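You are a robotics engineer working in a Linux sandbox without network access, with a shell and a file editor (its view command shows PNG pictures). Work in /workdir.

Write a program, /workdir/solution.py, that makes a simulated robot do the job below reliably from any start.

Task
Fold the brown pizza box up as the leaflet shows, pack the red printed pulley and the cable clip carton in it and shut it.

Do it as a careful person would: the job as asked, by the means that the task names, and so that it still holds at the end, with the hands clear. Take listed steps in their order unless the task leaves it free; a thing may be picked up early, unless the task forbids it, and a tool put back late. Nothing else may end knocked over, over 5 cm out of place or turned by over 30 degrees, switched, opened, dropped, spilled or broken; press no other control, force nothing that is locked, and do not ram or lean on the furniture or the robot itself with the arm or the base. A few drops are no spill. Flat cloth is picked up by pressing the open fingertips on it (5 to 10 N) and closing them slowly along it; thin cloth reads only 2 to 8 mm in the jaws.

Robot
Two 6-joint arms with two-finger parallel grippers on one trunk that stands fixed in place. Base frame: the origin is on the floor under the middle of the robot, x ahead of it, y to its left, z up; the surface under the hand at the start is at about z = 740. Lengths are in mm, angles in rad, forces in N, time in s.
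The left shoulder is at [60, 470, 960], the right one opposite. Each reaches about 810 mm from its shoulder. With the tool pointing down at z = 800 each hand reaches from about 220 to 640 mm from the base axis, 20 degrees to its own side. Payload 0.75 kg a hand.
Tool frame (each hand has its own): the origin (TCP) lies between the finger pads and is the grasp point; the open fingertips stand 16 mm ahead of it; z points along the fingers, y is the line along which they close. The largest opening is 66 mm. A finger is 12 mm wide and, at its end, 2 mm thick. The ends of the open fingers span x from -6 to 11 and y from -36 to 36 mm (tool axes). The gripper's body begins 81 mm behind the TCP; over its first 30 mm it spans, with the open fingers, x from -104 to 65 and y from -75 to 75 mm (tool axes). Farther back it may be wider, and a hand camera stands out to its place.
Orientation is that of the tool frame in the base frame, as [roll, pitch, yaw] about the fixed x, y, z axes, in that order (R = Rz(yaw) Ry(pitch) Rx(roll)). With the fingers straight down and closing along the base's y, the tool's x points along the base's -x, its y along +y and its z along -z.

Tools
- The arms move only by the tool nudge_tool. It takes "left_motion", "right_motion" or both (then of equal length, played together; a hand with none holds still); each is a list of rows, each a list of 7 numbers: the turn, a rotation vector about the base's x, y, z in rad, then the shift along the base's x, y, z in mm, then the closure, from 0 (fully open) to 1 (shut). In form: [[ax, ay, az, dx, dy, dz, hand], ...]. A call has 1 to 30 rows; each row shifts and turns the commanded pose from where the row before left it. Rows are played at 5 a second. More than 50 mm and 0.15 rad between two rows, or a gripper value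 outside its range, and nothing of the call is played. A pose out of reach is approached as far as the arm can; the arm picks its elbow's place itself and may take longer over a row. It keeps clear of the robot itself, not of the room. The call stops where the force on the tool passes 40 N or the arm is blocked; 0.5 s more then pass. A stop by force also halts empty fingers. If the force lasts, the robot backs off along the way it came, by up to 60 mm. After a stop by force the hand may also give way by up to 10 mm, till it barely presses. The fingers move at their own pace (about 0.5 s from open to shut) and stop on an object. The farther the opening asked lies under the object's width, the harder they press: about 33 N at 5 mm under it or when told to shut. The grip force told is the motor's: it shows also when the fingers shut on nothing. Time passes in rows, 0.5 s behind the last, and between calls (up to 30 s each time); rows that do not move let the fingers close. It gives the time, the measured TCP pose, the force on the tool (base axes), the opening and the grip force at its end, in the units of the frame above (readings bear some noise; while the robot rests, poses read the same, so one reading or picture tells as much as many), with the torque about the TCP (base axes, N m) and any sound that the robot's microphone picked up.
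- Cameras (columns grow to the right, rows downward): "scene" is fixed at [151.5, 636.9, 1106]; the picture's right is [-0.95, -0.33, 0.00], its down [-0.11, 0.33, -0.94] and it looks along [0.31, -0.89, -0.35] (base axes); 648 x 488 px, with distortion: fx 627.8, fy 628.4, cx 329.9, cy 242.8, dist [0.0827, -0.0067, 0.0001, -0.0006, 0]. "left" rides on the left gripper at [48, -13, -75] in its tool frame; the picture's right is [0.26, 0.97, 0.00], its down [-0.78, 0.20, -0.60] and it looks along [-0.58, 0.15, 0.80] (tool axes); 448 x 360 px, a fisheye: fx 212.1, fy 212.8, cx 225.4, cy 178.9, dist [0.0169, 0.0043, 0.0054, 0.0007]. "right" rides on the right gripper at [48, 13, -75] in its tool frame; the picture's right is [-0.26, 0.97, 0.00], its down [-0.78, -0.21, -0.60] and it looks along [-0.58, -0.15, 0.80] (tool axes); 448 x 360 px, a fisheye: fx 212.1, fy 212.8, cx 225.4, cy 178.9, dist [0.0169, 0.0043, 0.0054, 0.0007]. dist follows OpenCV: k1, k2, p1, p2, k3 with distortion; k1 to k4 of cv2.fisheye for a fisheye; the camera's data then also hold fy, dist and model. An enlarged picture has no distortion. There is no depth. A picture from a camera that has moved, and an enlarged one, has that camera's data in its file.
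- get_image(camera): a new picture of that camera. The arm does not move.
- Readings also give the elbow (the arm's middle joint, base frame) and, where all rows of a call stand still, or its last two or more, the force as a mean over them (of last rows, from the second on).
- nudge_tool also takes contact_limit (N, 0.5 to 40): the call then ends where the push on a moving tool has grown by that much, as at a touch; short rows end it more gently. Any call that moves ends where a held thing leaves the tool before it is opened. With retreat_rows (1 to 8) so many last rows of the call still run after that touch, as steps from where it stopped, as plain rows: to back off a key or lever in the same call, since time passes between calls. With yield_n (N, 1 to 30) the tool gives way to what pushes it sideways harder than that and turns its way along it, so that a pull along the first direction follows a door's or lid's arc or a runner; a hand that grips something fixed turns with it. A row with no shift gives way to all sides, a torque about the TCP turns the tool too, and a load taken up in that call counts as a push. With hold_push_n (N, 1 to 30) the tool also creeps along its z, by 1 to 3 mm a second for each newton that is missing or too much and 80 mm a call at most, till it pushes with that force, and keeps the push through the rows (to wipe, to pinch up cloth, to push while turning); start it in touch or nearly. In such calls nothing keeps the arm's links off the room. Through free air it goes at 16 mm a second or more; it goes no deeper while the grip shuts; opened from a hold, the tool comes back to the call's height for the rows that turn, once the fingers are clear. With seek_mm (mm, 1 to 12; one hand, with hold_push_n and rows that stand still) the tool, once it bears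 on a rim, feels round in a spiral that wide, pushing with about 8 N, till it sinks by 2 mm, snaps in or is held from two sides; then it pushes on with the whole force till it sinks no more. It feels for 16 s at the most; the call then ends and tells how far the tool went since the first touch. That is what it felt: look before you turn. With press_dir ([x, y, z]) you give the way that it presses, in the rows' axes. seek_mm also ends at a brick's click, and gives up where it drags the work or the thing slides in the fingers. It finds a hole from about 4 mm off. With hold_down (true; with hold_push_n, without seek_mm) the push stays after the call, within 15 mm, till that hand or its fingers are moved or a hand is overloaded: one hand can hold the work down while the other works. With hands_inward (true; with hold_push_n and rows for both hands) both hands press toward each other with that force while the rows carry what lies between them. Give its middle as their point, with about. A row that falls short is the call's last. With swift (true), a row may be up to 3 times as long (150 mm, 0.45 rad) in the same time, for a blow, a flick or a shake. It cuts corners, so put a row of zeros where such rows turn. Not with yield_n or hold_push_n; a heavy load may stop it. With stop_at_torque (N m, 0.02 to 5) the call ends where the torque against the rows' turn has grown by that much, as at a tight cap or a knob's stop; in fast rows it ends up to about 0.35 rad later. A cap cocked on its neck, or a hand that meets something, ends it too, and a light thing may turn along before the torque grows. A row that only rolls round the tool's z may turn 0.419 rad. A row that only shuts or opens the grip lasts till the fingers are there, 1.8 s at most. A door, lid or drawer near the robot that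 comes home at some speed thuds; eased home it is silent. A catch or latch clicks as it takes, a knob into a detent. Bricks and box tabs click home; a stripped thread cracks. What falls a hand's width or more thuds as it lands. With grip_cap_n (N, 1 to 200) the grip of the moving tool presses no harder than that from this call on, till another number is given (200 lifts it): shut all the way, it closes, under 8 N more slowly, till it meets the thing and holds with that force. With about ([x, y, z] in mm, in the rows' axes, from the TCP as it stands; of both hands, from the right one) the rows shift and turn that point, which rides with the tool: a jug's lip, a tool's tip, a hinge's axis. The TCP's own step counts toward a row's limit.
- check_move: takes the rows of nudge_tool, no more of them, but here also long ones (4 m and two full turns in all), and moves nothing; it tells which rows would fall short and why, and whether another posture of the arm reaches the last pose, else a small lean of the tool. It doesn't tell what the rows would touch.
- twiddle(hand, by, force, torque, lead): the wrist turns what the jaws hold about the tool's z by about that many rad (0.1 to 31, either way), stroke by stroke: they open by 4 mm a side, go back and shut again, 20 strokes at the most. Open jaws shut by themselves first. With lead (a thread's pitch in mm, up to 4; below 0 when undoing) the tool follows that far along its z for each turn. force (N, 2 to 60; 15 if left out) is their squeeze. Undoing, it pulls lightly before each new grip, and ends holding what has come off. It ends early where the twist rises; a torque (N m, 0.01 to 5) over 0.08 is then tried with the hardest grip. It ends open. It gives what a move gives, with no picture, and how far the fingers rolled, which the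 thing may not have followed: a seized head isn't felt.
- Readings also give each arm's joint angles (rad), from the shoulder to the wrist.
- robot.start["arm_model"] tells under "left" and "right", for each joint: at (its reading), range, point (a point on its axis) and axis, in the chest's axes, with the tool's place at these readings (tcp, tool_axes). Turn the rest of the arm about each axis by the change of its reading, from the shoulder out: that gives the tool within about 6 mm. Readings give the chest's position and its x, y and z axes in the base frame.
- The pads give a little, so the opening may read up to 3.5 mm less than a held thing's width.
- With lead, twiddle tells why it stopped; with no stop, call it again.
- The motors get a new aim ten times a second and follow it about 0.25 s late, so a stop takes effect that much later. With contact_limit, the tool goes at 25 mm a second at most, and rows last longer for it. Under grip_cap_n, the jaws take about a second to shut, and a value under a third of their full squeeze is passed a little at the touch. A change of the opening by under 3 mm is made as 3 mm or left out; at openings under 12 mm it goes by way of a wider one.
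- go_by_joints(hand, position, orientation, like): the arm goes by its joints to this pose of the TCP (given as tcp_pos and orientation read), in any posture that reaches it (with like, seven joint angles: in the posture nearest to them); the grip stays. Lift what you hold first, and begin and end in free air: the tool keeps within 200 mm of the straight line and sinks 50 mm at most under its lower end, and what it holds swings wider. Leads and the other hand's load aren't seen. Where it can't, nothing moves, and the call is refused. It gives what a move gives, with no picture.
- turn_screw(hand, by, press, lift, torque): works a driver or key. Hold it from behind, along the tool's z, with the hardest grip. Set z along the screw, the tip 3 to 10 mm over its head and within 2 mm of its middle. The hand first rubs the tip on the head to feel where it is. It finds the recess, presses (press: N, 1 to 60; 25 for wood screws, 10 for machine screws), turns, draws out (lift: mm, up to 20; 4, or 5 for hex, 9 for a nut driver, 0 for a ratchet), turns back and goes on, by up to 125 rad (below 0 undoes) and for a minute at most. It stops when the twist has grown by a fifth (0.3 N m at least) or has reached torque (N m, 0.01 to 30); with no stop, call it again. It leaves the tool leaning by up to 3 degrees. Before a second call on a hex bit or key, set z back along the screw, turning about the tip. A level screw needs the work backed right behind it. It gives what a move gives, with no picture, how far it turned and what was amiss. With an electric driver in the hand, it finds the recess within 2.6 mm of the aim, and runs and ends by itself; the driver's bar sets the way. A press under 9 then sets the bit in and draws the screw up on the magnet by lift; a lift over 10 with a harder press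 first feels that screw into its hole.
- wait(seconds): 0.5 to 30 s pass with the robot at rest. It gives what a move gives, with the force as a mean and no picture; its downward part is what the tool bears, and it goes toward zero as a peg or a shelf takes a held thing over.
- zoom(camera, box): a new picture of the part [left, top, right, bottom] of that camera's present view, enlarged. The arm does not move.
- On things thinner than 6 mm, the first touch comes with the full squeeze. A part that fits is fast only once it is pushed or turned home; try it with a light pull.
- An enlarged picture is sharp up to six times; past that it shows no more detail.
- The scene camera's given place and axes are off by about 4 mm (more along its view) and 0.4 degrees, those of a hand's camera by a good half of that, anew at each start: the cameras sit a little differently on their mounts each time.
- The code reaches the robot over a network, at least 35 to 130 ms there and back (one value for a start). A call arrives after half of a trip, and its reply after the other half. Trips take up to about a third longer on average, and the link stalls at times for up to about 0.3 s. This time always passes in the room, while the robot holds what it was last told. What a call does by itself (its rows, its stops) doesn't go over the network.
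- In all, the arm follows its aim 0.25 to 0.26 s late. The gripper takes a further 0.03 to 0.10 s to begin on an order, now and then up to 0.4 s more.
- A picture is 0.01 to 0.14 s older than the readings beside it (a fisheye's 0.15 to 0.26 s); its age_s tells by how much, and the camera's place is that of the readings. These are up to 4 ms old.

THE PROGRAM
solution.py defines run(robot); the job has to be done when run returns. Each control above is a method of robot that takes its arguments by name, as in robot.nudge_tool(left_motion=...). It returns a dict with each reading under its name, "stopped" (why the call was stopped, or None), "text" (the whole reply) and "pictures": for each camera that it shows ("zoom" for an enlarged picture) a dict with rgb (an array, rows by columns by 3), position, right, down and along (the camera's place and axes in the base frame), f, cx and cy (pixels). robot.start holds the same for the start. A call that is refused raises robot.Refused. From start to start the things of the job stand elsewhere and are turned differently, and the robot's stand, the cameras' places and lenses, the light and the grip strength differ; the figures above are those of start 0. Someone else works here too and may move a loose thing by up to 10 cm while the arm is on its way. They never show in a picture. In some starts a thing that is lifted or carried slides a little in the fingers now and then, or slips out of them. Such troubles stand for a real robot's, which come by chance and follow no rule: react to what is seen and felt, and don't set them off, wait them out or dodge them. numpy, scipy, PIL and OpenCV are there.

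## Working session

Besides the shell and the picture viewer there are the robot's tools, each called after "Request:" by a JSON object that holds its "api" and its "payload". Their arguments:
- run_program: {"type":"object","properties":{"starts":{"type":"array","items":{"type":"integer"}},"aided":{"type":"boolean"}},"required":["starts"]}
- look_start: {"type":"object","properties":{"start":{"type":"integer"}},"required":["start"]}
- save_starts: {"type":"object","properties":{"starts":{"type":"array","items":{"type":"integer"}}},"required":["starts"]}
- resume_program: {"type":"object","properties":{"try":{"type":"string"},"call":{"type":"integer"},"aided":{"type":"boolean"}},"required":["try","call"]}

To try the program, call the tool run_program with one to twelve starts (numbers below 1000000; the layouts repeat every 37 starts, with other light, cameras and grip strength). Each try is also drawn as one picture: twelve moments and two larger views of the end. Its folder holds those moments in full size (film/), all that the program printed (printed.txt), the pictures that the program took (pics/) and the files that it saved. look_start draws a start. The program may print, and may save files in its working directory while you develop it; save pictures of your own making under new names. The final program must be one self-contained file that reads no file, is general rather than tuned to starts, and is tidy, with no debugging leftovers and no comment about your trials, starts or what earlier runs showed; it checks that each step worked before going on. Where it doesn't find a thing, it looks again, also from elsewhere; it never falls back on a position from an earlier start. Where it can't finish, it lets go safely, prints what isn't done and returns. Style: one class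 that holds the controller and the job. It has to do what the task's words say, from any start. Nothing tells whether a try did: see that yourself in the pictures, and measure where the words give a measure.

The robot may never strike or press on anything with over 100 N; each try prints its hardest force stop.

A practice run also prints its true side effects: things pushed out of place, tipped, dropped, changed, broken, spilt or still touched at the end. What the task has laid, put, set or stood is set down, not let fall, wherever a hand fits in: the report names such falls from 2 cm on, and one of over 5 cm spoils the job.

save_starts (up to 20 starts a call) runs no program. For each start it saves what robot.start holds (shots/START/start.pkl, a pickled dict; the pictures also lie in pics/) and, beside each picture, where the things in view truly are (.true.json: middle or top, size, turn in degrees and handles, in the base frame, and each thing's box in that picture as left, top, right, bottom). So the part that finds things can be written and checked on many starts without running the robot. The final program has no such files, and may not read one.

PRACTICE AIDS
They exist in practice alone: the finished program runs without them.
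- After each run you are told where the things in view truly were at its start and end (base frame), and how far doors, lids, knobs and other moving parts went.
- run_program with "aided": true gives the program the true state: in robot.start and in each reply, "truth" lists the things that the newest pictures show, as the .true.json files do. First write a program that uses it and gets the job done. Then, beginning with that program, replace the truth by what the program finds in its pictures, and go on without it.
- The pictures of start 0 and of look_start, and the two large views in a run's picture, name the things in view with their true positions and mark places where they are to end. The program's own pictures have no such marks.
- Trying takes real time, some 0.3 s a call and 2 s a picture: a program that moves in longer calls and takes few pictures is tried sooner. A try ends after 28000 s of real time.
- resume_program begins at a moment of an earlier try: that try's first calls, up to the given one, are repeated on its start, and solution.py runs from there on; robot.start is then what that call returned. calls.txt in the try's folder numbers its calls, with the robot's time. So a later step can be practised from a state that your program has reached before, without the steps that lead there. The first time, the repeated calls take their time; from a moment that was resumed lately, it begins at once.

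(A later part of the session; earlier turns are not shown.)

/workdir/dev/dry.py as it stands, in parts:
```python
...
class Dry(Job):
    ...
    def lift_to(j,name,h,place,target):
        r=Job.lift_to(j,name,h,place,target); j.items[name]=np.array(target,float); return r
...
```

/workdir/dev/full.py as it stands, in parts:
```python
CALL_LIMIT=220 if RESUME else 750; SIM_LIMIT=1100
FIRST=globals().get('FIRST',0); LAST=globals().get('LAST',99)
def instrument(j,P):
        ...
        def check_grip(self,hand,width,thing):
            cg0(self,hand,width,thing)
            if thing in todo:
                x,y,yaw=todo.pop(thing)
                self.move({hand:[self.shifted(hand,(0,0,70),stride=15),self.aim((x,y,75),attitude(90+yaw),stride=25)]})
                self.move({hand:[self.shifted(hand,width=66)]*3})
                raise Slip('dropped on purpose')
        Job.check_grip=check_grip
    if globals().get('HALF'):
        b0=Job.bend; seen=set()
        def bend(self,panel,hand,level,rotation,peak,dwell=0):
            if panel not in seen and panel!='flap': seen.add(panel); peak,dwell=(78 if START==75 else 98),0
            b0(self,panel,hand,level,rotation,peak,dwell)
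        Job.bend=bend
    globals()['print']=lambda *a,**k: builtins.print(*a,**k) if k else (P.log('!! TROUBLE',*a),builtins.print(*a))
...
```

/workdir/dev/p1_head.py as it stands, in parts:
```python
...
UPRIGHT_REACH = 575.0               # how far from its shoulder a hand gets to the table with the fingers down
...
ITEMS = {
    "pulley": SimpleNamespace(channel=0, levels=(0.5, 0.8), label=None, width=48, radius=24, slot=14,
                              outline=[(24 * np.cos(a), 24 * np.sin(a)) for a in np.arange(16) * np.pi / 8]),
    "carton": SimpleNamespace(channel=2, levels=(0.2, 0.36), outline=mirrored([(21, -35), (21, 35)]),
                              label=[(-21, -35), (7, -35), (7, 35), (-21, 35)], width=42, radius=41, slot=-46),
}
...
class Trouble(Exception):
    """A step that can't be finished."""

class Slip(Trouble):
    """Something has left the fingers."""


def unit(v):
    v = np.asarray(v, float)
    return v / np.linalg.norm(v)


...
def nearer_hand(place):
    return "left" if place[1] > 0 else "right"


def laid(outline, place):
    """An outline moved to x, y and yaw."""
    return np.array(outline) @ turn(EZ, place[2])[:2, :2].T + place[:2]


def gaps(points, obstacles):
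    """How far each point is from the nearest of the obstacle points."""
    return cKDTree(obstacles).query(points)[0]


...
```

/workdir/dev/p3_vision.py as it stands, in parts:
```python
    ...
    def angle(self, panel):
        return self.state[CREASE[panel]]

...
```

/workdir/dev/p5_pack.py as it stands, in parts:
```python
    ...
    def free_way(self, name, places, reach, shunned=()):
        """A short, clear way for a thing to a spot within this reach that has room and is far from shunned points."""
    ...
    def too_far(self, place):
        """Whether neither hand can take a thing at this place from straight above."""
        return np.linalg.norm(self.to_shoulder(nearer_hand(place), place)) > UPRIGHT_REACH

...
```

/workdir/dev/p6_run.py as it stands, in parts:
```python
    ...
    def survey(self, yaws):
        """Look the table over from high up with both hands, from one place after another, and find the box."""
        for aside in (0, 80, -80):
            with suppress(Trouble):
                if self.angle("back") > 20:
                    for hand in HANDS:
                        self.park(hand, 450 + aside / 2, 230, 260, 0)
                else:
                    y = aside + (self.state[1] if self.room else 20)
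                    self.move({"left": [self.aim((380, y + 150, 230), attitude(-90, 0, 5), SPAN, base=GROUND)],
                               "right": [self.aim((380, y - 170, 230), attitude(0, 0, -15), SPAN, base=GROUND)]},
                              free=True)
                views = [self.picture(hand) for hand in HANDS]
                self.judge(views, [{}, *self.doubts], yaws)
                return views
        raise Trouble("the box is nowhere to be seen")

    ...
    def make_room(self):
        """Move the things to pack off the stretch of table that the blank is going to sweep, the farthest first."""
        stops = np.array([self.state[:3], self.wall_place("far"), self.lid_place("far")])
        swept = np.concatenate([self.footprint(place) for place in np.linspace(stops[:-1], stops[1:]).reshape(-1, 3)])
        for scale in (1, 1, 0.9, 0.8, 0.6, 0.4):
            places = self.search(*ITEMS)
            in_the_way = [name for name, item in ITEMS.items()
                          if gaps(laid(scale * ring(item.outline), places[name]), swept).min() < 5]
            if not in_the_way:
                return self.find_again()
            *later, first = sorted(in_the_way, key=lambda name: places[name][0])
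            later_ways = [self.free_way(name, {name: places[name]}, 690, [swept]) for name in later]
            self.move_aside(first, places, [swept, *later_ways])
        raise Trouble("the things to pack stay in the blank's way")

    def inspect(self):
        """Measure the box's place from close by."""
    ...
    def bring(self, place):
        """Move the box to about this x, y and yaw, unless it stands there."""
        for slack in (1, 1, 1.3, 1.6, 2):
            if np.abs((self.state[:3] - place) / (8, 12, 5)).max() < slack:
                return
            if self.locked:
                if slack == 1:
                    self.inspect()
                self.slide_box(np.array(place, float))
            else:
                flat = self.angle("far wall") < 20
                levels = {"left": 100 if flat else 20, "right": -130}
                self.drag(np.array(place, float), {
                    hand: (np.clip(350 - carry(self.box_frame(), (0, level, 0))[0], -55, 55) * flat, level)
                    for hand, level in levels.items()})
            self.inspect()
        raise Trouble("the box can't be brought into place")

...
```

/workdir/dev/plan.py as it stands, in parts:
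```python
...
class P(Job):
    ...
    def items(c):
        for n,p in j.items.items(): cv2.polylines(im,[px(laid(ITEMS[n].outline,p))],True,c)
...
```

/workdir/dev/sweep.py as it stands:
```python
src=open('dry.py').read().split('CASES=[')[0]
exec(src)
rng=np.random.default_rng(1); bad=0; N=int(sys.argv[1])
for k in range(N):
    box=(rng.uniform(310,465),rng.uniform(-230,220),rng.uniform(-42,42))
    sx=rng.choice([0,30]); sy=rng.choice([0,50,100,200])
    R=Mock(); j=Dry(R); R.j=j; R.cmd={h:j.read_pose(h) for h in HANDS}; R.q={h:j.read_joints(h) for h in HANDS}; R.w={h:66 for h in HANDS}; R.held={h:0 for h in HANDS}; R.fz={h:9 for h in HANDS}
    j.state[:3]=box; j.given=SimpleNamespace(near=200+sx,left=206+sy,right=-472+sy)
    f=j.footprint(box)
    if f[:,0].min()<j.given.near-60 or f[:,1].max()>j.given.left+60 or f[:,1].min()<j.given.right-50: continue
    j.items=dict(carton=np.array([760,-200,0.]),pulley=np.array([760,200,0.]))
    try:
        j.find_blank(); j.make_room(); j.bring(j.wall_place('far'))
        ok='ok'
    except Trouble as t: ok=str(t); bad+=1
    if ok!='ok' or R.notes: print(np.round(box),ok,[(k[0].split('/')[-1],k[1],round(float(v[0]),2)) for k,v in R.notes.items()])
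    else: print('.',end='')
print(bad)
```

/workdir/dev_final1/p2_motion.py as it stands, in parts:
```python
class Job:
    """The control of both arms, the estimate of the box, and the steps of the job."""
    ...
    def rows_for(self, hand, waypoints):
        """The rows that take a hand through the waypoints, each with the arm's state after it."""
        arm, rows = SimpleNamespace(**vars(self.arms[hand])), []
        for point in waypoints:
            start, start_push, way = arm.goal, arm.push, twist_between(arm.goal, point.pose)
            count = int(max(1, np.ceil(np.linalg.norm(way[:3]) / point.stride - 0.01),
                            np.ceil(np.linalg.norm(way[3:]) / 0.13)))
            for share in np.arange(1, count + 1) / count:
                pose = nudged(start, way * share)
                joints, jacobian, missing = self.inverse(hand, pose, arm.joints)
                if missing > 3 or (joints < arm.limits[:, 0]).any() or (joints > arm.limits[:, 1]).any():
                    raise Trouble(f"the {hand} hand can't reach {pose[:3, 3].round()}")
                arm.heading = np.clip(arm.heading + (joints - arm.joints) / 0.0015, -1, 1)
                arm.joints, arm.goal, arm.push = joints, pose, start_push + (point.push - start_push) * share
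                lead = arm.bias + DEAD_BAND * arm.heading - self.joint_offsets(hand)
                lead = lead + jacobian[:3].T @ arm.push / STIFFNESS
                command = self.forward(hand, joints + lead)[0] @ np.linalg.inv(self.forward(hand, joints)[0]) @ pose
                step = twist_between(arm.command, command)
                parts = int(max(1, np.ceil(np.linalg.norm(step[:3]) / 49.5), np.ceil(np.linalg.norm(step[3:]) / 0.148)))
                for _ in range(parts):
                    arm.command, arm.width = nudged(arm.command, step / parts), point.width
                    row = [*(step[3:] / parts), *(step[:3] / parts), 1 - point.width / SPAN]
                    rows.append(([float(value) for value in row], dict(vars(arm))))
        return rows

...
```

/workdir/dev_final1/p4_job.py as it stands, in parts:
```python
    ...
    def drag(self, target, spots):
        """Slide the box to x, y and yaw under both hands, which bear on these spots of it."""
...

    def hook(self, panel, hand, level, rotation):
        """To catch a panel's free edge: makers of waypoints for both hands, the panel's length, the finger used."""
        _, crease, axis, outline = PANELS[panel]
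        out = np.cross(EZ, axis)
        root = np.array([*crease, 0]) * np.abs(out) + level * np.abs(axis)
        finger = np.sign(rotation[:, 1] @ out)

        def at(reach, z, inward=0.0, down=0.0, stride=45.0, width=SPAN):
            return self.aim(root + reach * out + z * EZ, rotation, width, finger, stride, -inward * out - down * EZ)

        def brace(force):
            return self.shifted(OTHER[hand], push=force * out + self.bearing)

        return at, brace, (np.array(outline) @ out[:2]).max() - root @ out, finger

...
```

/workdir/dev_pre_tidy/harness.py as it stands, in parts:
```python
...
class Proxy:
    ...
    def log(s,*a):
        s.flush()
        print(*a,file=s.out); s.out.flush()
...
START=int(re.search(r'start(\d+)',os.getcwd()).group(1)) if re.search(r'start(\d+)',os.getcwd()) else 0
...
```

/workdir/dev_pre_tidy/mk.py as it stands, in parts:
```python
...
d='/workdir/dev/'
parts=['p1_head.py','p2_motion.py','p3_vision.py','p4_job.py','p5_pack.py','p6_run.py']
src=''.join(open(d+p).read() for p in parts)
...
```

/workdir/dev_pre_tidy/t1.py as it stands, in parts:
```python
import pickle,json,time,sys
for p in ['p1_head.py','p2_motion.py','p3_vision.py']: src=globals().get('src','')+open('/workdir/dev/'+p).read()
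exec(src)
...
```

```bash
cd /workdir/dev; python3 - <<'E'
def sub(f,old,new):
    s=open(f).read(); assert s.count(old)==1,(f,old,s.count(old)); open(f,'w').write(s.replace(old,new))
sub('p6_run.py','y = aside + (self.state[1] if self.room else 20)','y = aside + (np.clip(self.state[1], -40, 150) if self.room else 20)')
sub('p6_run.py','''        """Move the box to about this x, y and yaw, unless it stands there."""
        for slack in (1, 1, 1.3, 1.6, 2):''','''        """Move the box to about this x, y and yaw, unless it stands there. A long drag is made in stages."""
        for slack in (1, 1, 1, 1.3, 1.6, 2):''')
sub('p6_run.py','''                flat = self.angle("far wall") < 20
                levels = {"left": 100 if flat else 20, "right": -130}
                self.drag(np.array(place, float), {''','''                flat, way = self.angle("far wall") < 20, place - self.state[:3]
                levels = {"left": 100 if flat else 20, "right": -130}
                self.drag(place - way * (np.linalg.norm(way[:2]) > 150) / 2, {''')
E
sed -i 's/default_rng(1)/default_rng(int(sys.argv[2]))/' sweep.py; (python3 sweep.py 500 1 | cut -c1-200) & (python3 sweep.py 500 2 | cut -c1-200 > /tmp/s2.txt); wait; cat /tmp/s2.txt
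```

```text
........................................................................[452. 207.  18.] the right hand can't reach [296. -35. 768.] []
...........................................................................[ 421. -192.  -37.] ok [('note', 'left limit', 0.02)]
................................................[ 459. -195.  -32.] the left hand can't reach [407.   6. 765.] []
..2
....................................................................................[443. 199.  33.] the right hand can't reach [343. -18. 762.] []
..................................[434. 202.  34.] the right hand can't reach [329. -23. 762.] []
................................[ 427. -206.  -34.] the left hand can't reach [378.  20. 765.] []
.......................................................3
```

```bash
cd /workdir/dev; python3 - <<'E'
def sub(f,old,new):
    s=open(f).read(); assert s.count(old)==1,(f,old,s.count(old)); open(f,'w').write(s.replace(old,new))
sub('p6_run.py','''                levels = {"left": 100 if flat else 20, "right": -130}
''','''                levels = {"left": np.clip(-self.state[1], 100, 165) if flat else 20,
                          "right": np.clip(-self.state[1] - 25, -250, -130)}
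''')
E
(python3 sweep.py 600 1 | cut -c1-200) & (python3 sweep.py 600 2 | cut -c1-200 > /tmp/s2.txt); wait; cat /tmp/s2.txt
```

```text
.....................................................................................................................................................................................................[ 4
.................................................0
....................................................................................[443. 199.  33.] the right hand can't reach [ 324. -121.  768.] []
..................................[434. 202.  34.] the right hand can't reach [ 308. -128.  768.] []
...........................................................................................................................2
```

```bash
cd /workdir/dev; python3 - <<'E'
def sub(f,old,new):
    s=open(f).read(); assert s.count(old)==1,(f,old,s.count(old)); open(f,'w').write(s.replace(old,new))
sub('p1_head.py','''class Slip(Trouble):''','''class OutOfReach(Trouble):
    """A move that was not begun, because an arm could not follow it."""


class Slip(Trouble):''')
sub('p2_motion.py','''raise Trouble(f"the {hand} hand can't reach''','''raise OutOfReach(f"the {hand} hand can't reach''')
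s=open('p6_run.py').read()
a,b=s.index('                flat, way = self.angle'),s.index('            self.inspect()\n        raise Trouble("the box can')
s=s[:a]+'                self.drag_toward(place)\n'+s[b:]
s=s.replace(' unless it stands there. A long drag is made in stages."""',' unless it stands there."""')
open('p6_run.py','w').write(s)
sub('p4_job.py','''    def hook(self''','''    def drag_toward(self, place):
        """Drag the box to x, y and yaw, or as much of the way as the arms can follow."""
        start, flat = self.state[:3].copy(), self.angle("far wall") < 20
        levels = {"left": np.clip(-start[1], 100, 140) if flat else 20, "right": np.clip(-start[1] - 25, -250, -130)}
        spots = {hand: (np.clip(350 - laid((0, level), start)[0], -55, 55) * flat, level)
                 for hand, level in levels.items()}
        for share in (1, 0.5, 0.25):
            with suppress(OutOfReach):
                return self.drag(start + share * (place - start), spots)
        raise Trouble("the box lies out of reach")

    def hook(self''')
E
(python3 sweep.py 600 1 | tr -d . | cut -c1-200) & (python3 sweep.py 600 2 | tr -d . | cut -c1-200 > /tmp/s2.txt); wait; cat /tmp/s2.txt; python3 dry.py | cut -c1-150; awk 'length>120 {print FILENAME": "FNR": "length}' p[1-6]_*.py; cat harness.py | head -70
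```

```text
[ 459 -195  -32] the left hand can't reach [465 -40 881] []
1
[ 427 -206  -34] ok [('note', 'left limit', 003)]
0
(408, -165, -37) calls 354 time 559 b3fa31e4
(454, 0, 0) calls 361 time 567 dd934837
(454, 100, 0) calls 338 time 542 bd608a5c
(400, -190, -20) calls 354 time 560 545428f6
(387, 10, 13) calls 334 time 532 17df0cfa
(439, 204, -7) calls 334 time 533 79880aba
(337, -21, -7) calls 334 time 529 77c73c59

import pickle, time, base64, traceback, zlib
np.set_printoptions(precision=1,suppress=True,linewidth=200)
SHORT={'right side':'nS','left side':'fS','right front ear':'nFE','left front ear':'fFE','right back ear':'nBE','left back ear':'fBE','front wall':'FW','wall top':'WT','inner wall':'IW','back wall':'BW','lid':'LID','right lid wing':'nW','left lid wing':'fW','lid flap':'FL'}
class Watchdog(BaseException): pass
class Proxy:
    def __init__(s,robot,calls,limit,simlimit):
        s._r=robot; s.start=robot.start; s.Refused=robot.Refused; s.n=calls; s.n0=calls; s.limit=limit; s.simlimit=simlimit; s.t0=robot.start.get('t',0); s.t=s.t0
        s.out=open('log.txt','w'); s.truth={}; s.pics=[]; s.note(robot.start); s.job=None; s.states={}; s.raw=[]
    def note(s,r):
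        s.fresh=set()
        for t in r.get('truth') or []: s.truth[t['name']]=t; s.fresh.add(t['name'])
    def tr(s):
        b=s.truth.get('brown pizza box')
        if not b: return ''
        return 'box[%d %d %d] %.0f%s '%(*b['centre'],(b['yaw'])%360-180,' t%s'%b['tilt'] if b.get('tilt') else '')+' '.join('%s=%.1f'%(v,s.truth['brown pizza box '+k]['now']) for k,v in SHORT.items() if 'brown pizza box '+k in s.fresh and abs(s.truth['brown pizza box '+k]['now'])>0.45)
    pending=None
    def flush(s):
        p,s.pending=s.pending,None
        if p: p()
    def log(s,*a):
        s.flush()
        print(*a,file=s.out); s.out.flush()
    def __getattr__(s,name):
        def call(**kw):
            s.n+=1; n=s.n
            if s.n-s.n0>s.limit or s.t-s.t0>s.simlimit: raise Watchdog('limit')
            j=s.job; s.flush()
            r=getattr(s._r,name)(**kw); s.note(r); s.t=r.get('t',s.t)
            if name in('get_image','zoom') and j is not None:
                s.pics.append(dict(n=s.n,cam=kw['camera'],pic=list(r['pictures'].values())[0],truth=r.get('truth'),state=s.dump()))
                s.log('#%d pic %s'%(s.n,kw['camera']),s.tr())
            elif 't' in r and j is not None:
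                s.raw.append((s.n,{k:v for k,v in r.items() if k!='pictures'},{h:a.command.copy() for h,a in j.arms.items()}))
                ex=[l for l in r['text'].split('\n') if not l.startswith(('t:','left_','right_','chest','left joints','right joints','stops so far'))]
                s.pending=lambda: s.log('#%d %.0fs'%(n,s.t),*['%s tip%s lag%s F%s w%.0f'%(h[0].upper(),j.tip(h),j.lag(h),j.box_frame()[:3,:3].T@j.force(h),r[h+'_gripper_width']) for h in HANDS if h+'_motion' in kw or (name=='wait' and kw['seconds']>1)],s.tr(),*[('!! '+e[:200]) for e in ex])
            return r
        return call
    def dump(s):
        d={k:v for k,v in vars(s.job).items() if k!='robot' and not callable(v)}
        d['reading']={k:v for k,v in d['reading'].items() if k not in('pictures','truth')}
        return zlib.compress(pickle.dumps(d))
    def mark(s,name):
        s.states[name]=(s.n,s.dump()); s.log('== mark',name,'call',s.n); pickle.dump(s.states,open('states.pkl','wb'))
def run(robot):
    P=Proxy(robot,RESUME[0] if RESUME else 0,CALL_LIMIT,SIM_LIMIT)
    if RESUME:
        j=Job.__new__(Job); vars(j).update(pickle.loads(zlib.decompress(base64.b64decode(RESUME[1])))); j.robot=P; vars(j).setdefault("settled",False); vars(j).setdefault("doubts",[])
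    else: j=Job(P)
    P.job=j
    try: experiment(j,P)
    except BaseException as e:
        P.log(traceback.format_exc()[-900:]); print('EXC',repr(e)[:200])
    pickle.dump(P.pics,open('pics.pkl','wb')); pickle.dump(P.raw,open('raw.pkl','wb'))
import os,re
START=int(re.search(r'start(\d+)',os.getcwd()).group(1)) if re.search(r'start(\d+)',os.getcwd()) else 0
def look(j,P,h,reach=12):
    v=j.picture(h); sh=j.fit_box(v,reach)
    P.log('  fit',h,round(sh,2),j.state[:3],' '.join('%s=%.0f'%(k,j.angle(k)) for k in CREASE if abs(j.angle(k))>1),'dq',(j.joint_offsets(h)*1000).round())
    return sh
def ang(P,n): return P.truth['brown pizza box '+{v:k for k,v in SHORT.items()}[n]]['now']

NAMES={'nS':'near wall','fS':'far wall','nFE':'near front ear','fFE':'far front ear','nBE':'near back ear','fBE':'far back ear','FW':'front','WT':'rim','IW':'inner','BW':'back','LID':'lid','nW':'near wing','fW':'far wing','FL':'flap'}
def opening(j,P):
    for h in HANDS: j.fit_fingers(j.prepared(h,j.reading['pictures'][h]))
    W=frame(position=(0,0,TABLE))
    j.move({'left':[j.aim((380,170,230),attitude(-90,0,5),66,base=W)],'right':[j.aim((380,-150,230),attitude(0,0,-15),66,base=W)]},free=True)
    j.find_blank(j.picture('left')); look(j,P,'right',28)
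def cheat(j,P,h,sig=(3,3,1)):
    v=j.picture(h)
<string>:101: RuntimeWarning: invalid value encountered in divide
numpy/linalg/_linalg.py:2431: RuntimeWarning: invalid value encountered in det
  r = _umath_linalg.det(a, signature=signature)
Traceback (most recent call last):
  File "/workdir/dev/dry.py", line 73, in <module>
    if not j.attempt(what,*step): print('FAILED',what); break
           ~~~~~~~~~^^^^^^^^^^^^
  File "<string>", line 1497, in attempt
  File "/workdir/dev/dry.py", line 65, in make_room
    if abs(j.items['pulley'][0]-395)>1: Job.make_room(j)
                                        ~~~~~~~~~~~~~^^^
  File "<string>", line 1183, in make_room
  File "<string>", line 1066, in move_aside
  File "/workdir/dev/dry.py", line 61, in draw
    j.items[name]=Job.draw(j,name,h,place,target); return j.items[name]
                  ~~~~~~~~^^^^^^^^^^^^^^^^^^^^^^^
  File "<string>", line 1111, in draw
  File "<string>", line 353, in move
  File "<string>", line 343, in rows_for
  File "<string>", line 137, in twist_between
  File "<string>", line 113, in rotvec
  File "scipy/spatial/transform/_rotation.pyx", line 1159, in scipy.spatial.transform._rotation.Rotation.from_matrix
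numpy.linalg.LinAlgError: SVD did not converge
```

```bash
cd /workdir/dev; python3 - <<'E'
def sub(f,old,new):
    s=open(f).read(); assert s.count(old)==1,(f,old,s.count(old)); open(f,'w').write(s.replace(old,new))
sub('p1_head.py','return v / np.linalg.norm(v)','return v / (np.linalg.norm(v) + 1e-12)')
sub('p6_run.py','''in_the_way = [name for name, item in ITEMS.items()
                          if gaps(''','''in_the_way = [name for name, item in ITEMS.items() if places[name][0] < 580
                          and gaps(''')
s=open('full.py').read()
s=s.replace("CALL_LIMIT=220 if RESUME else 750; SIM_LIMIT=1100","CALL_LIMIT=320 if RESUME else 850; SIM_LIMIT=1300")
s=s.replace("    if globals().get('HALF'):","""    ma0=Job.move_aside
    def move_aside(self,name,places,shunned):
        P.log('  aside',name,places)
        if START==103 and name=='carton' and not self.too_far(places[name]) and places[name][0]<490:
            spot=self.free_way(name,places,UPRIGHT_REACH-13,shunned)[-1]; P.log('  forced lift',spot)
            return self.lift_to(name,nearer_hand(places[name]),places[name],(*spot,0))
        return ma0(self,name,places,shunned)
    Job.move_aside=move_aside
    d0=Job.draw
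    def draw(self,name,hand,place,target):
        P.log('  draw',name,hand,place,target); return d0(self,name,hand,place,target)
    Job.draw=draw
    if globals().get('HALF'):""")
open('full.py','w').write(s)
E
python3 dry.py | cut -c1-150; python3 dry.py S | cut -c1-150; python3 dry.py g | grep -i "make_room\|drag\|calls" | cut -c1-150; python3 plan.py | head -3; cat mk.py; LAST=2 ./mk.py full.py
```

```text
(408, -165, -37) calls 354 time 559 b3fa31e4
(454, 0, 0) calls 361 time 567 dd934837
(454, 100, 0) calls 338 time 542 bd608a5c
(400, -190, -20) calls 354 time 560 545428f6
(387, 10, 13) calls 334 time 532 17df0cfa
(439, 204, -7) calls 334 time 533 79880aba
(337, -21, -7) calls 334 time 529 77c73c59
(424, -28, 40) calls 334 time 536 b0fd5c72
(387, 10, 13) calls 334 time 535 326591fc
(387, 10, 13) calls 327 time 519 bb2cb253
(387, 10, 13) calls 345 time 536 4010be10
(408, -165, -37) calls 354 time 559 b3fa31e4
(454, 0, 0) calls 361 time 567 dd934837
(408, -165, -37) [('slide', 'p', [600.0, 70.0]), ('slide', 'c', [570.0, 150.0])] | [('p', [480.0, 110.0]), ('c', [520.0, 150.0])]
(359, -18, -22) [] | [('p', [500.0, 130.0])]
(326, -32, -17) [] | [('p', [500.0, 130.0]), ('c', [500.0, -130.0])]
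#!/usr/bin/env python3
# usage: mk.py experiment.py [run_prefix[,run_prefix..] mark]
import sys,pickle,base64,os,glob
d='/workdir/dev/'
parts=['p1_head.py','p2_motion.py','p3_vision.py','p4_job.py','p5_pack.py','p6_run.py']
src=''.join(open(d+p).read() for p in parts)
res={}
if len(sys.argv)>2:
    for pre in sys.argv[2].split(','):
        for f in sorted(glob.glob('/workdir/runs/'+pre+'*/states.pkl')):
            S=pickle.load(open(f,'rb'))
            if sys.argv[3] not in S: continue
            n,b=S[sys.argv[3]]; name=f.split('/')[-2]
            res[int(name.split('start')[1].split('_')[0])]=(n,base64.b64encode(b).decode(),int(sys.argv[3][1:]) if sys.argv[3][1:].isdigit() else 0); print('resume',name,'call',n)
src+='\nRESUMES=%r\nCALL_LIMIT=400\nSIM_LIMIT=700\n'%(res,)+open(d+'harness.py').read()+'RESUME=RESUMES.get(START) if len(RESUMES)!=1 else list(RESUMES.values())[0]\n'+''.join('%s=%s\n'%(k,os.environ[k]) for k in('LAST','DBG','TRIES','DROP') if k in os.environ)+open(d+sys.argv[1]).read()
compile(src,'s','exec'); open('/workdir/solution.py','w').write(src)
```

```bash
cd /workdir/dev; ./mk.py full.py
```

```text
(no output)
```

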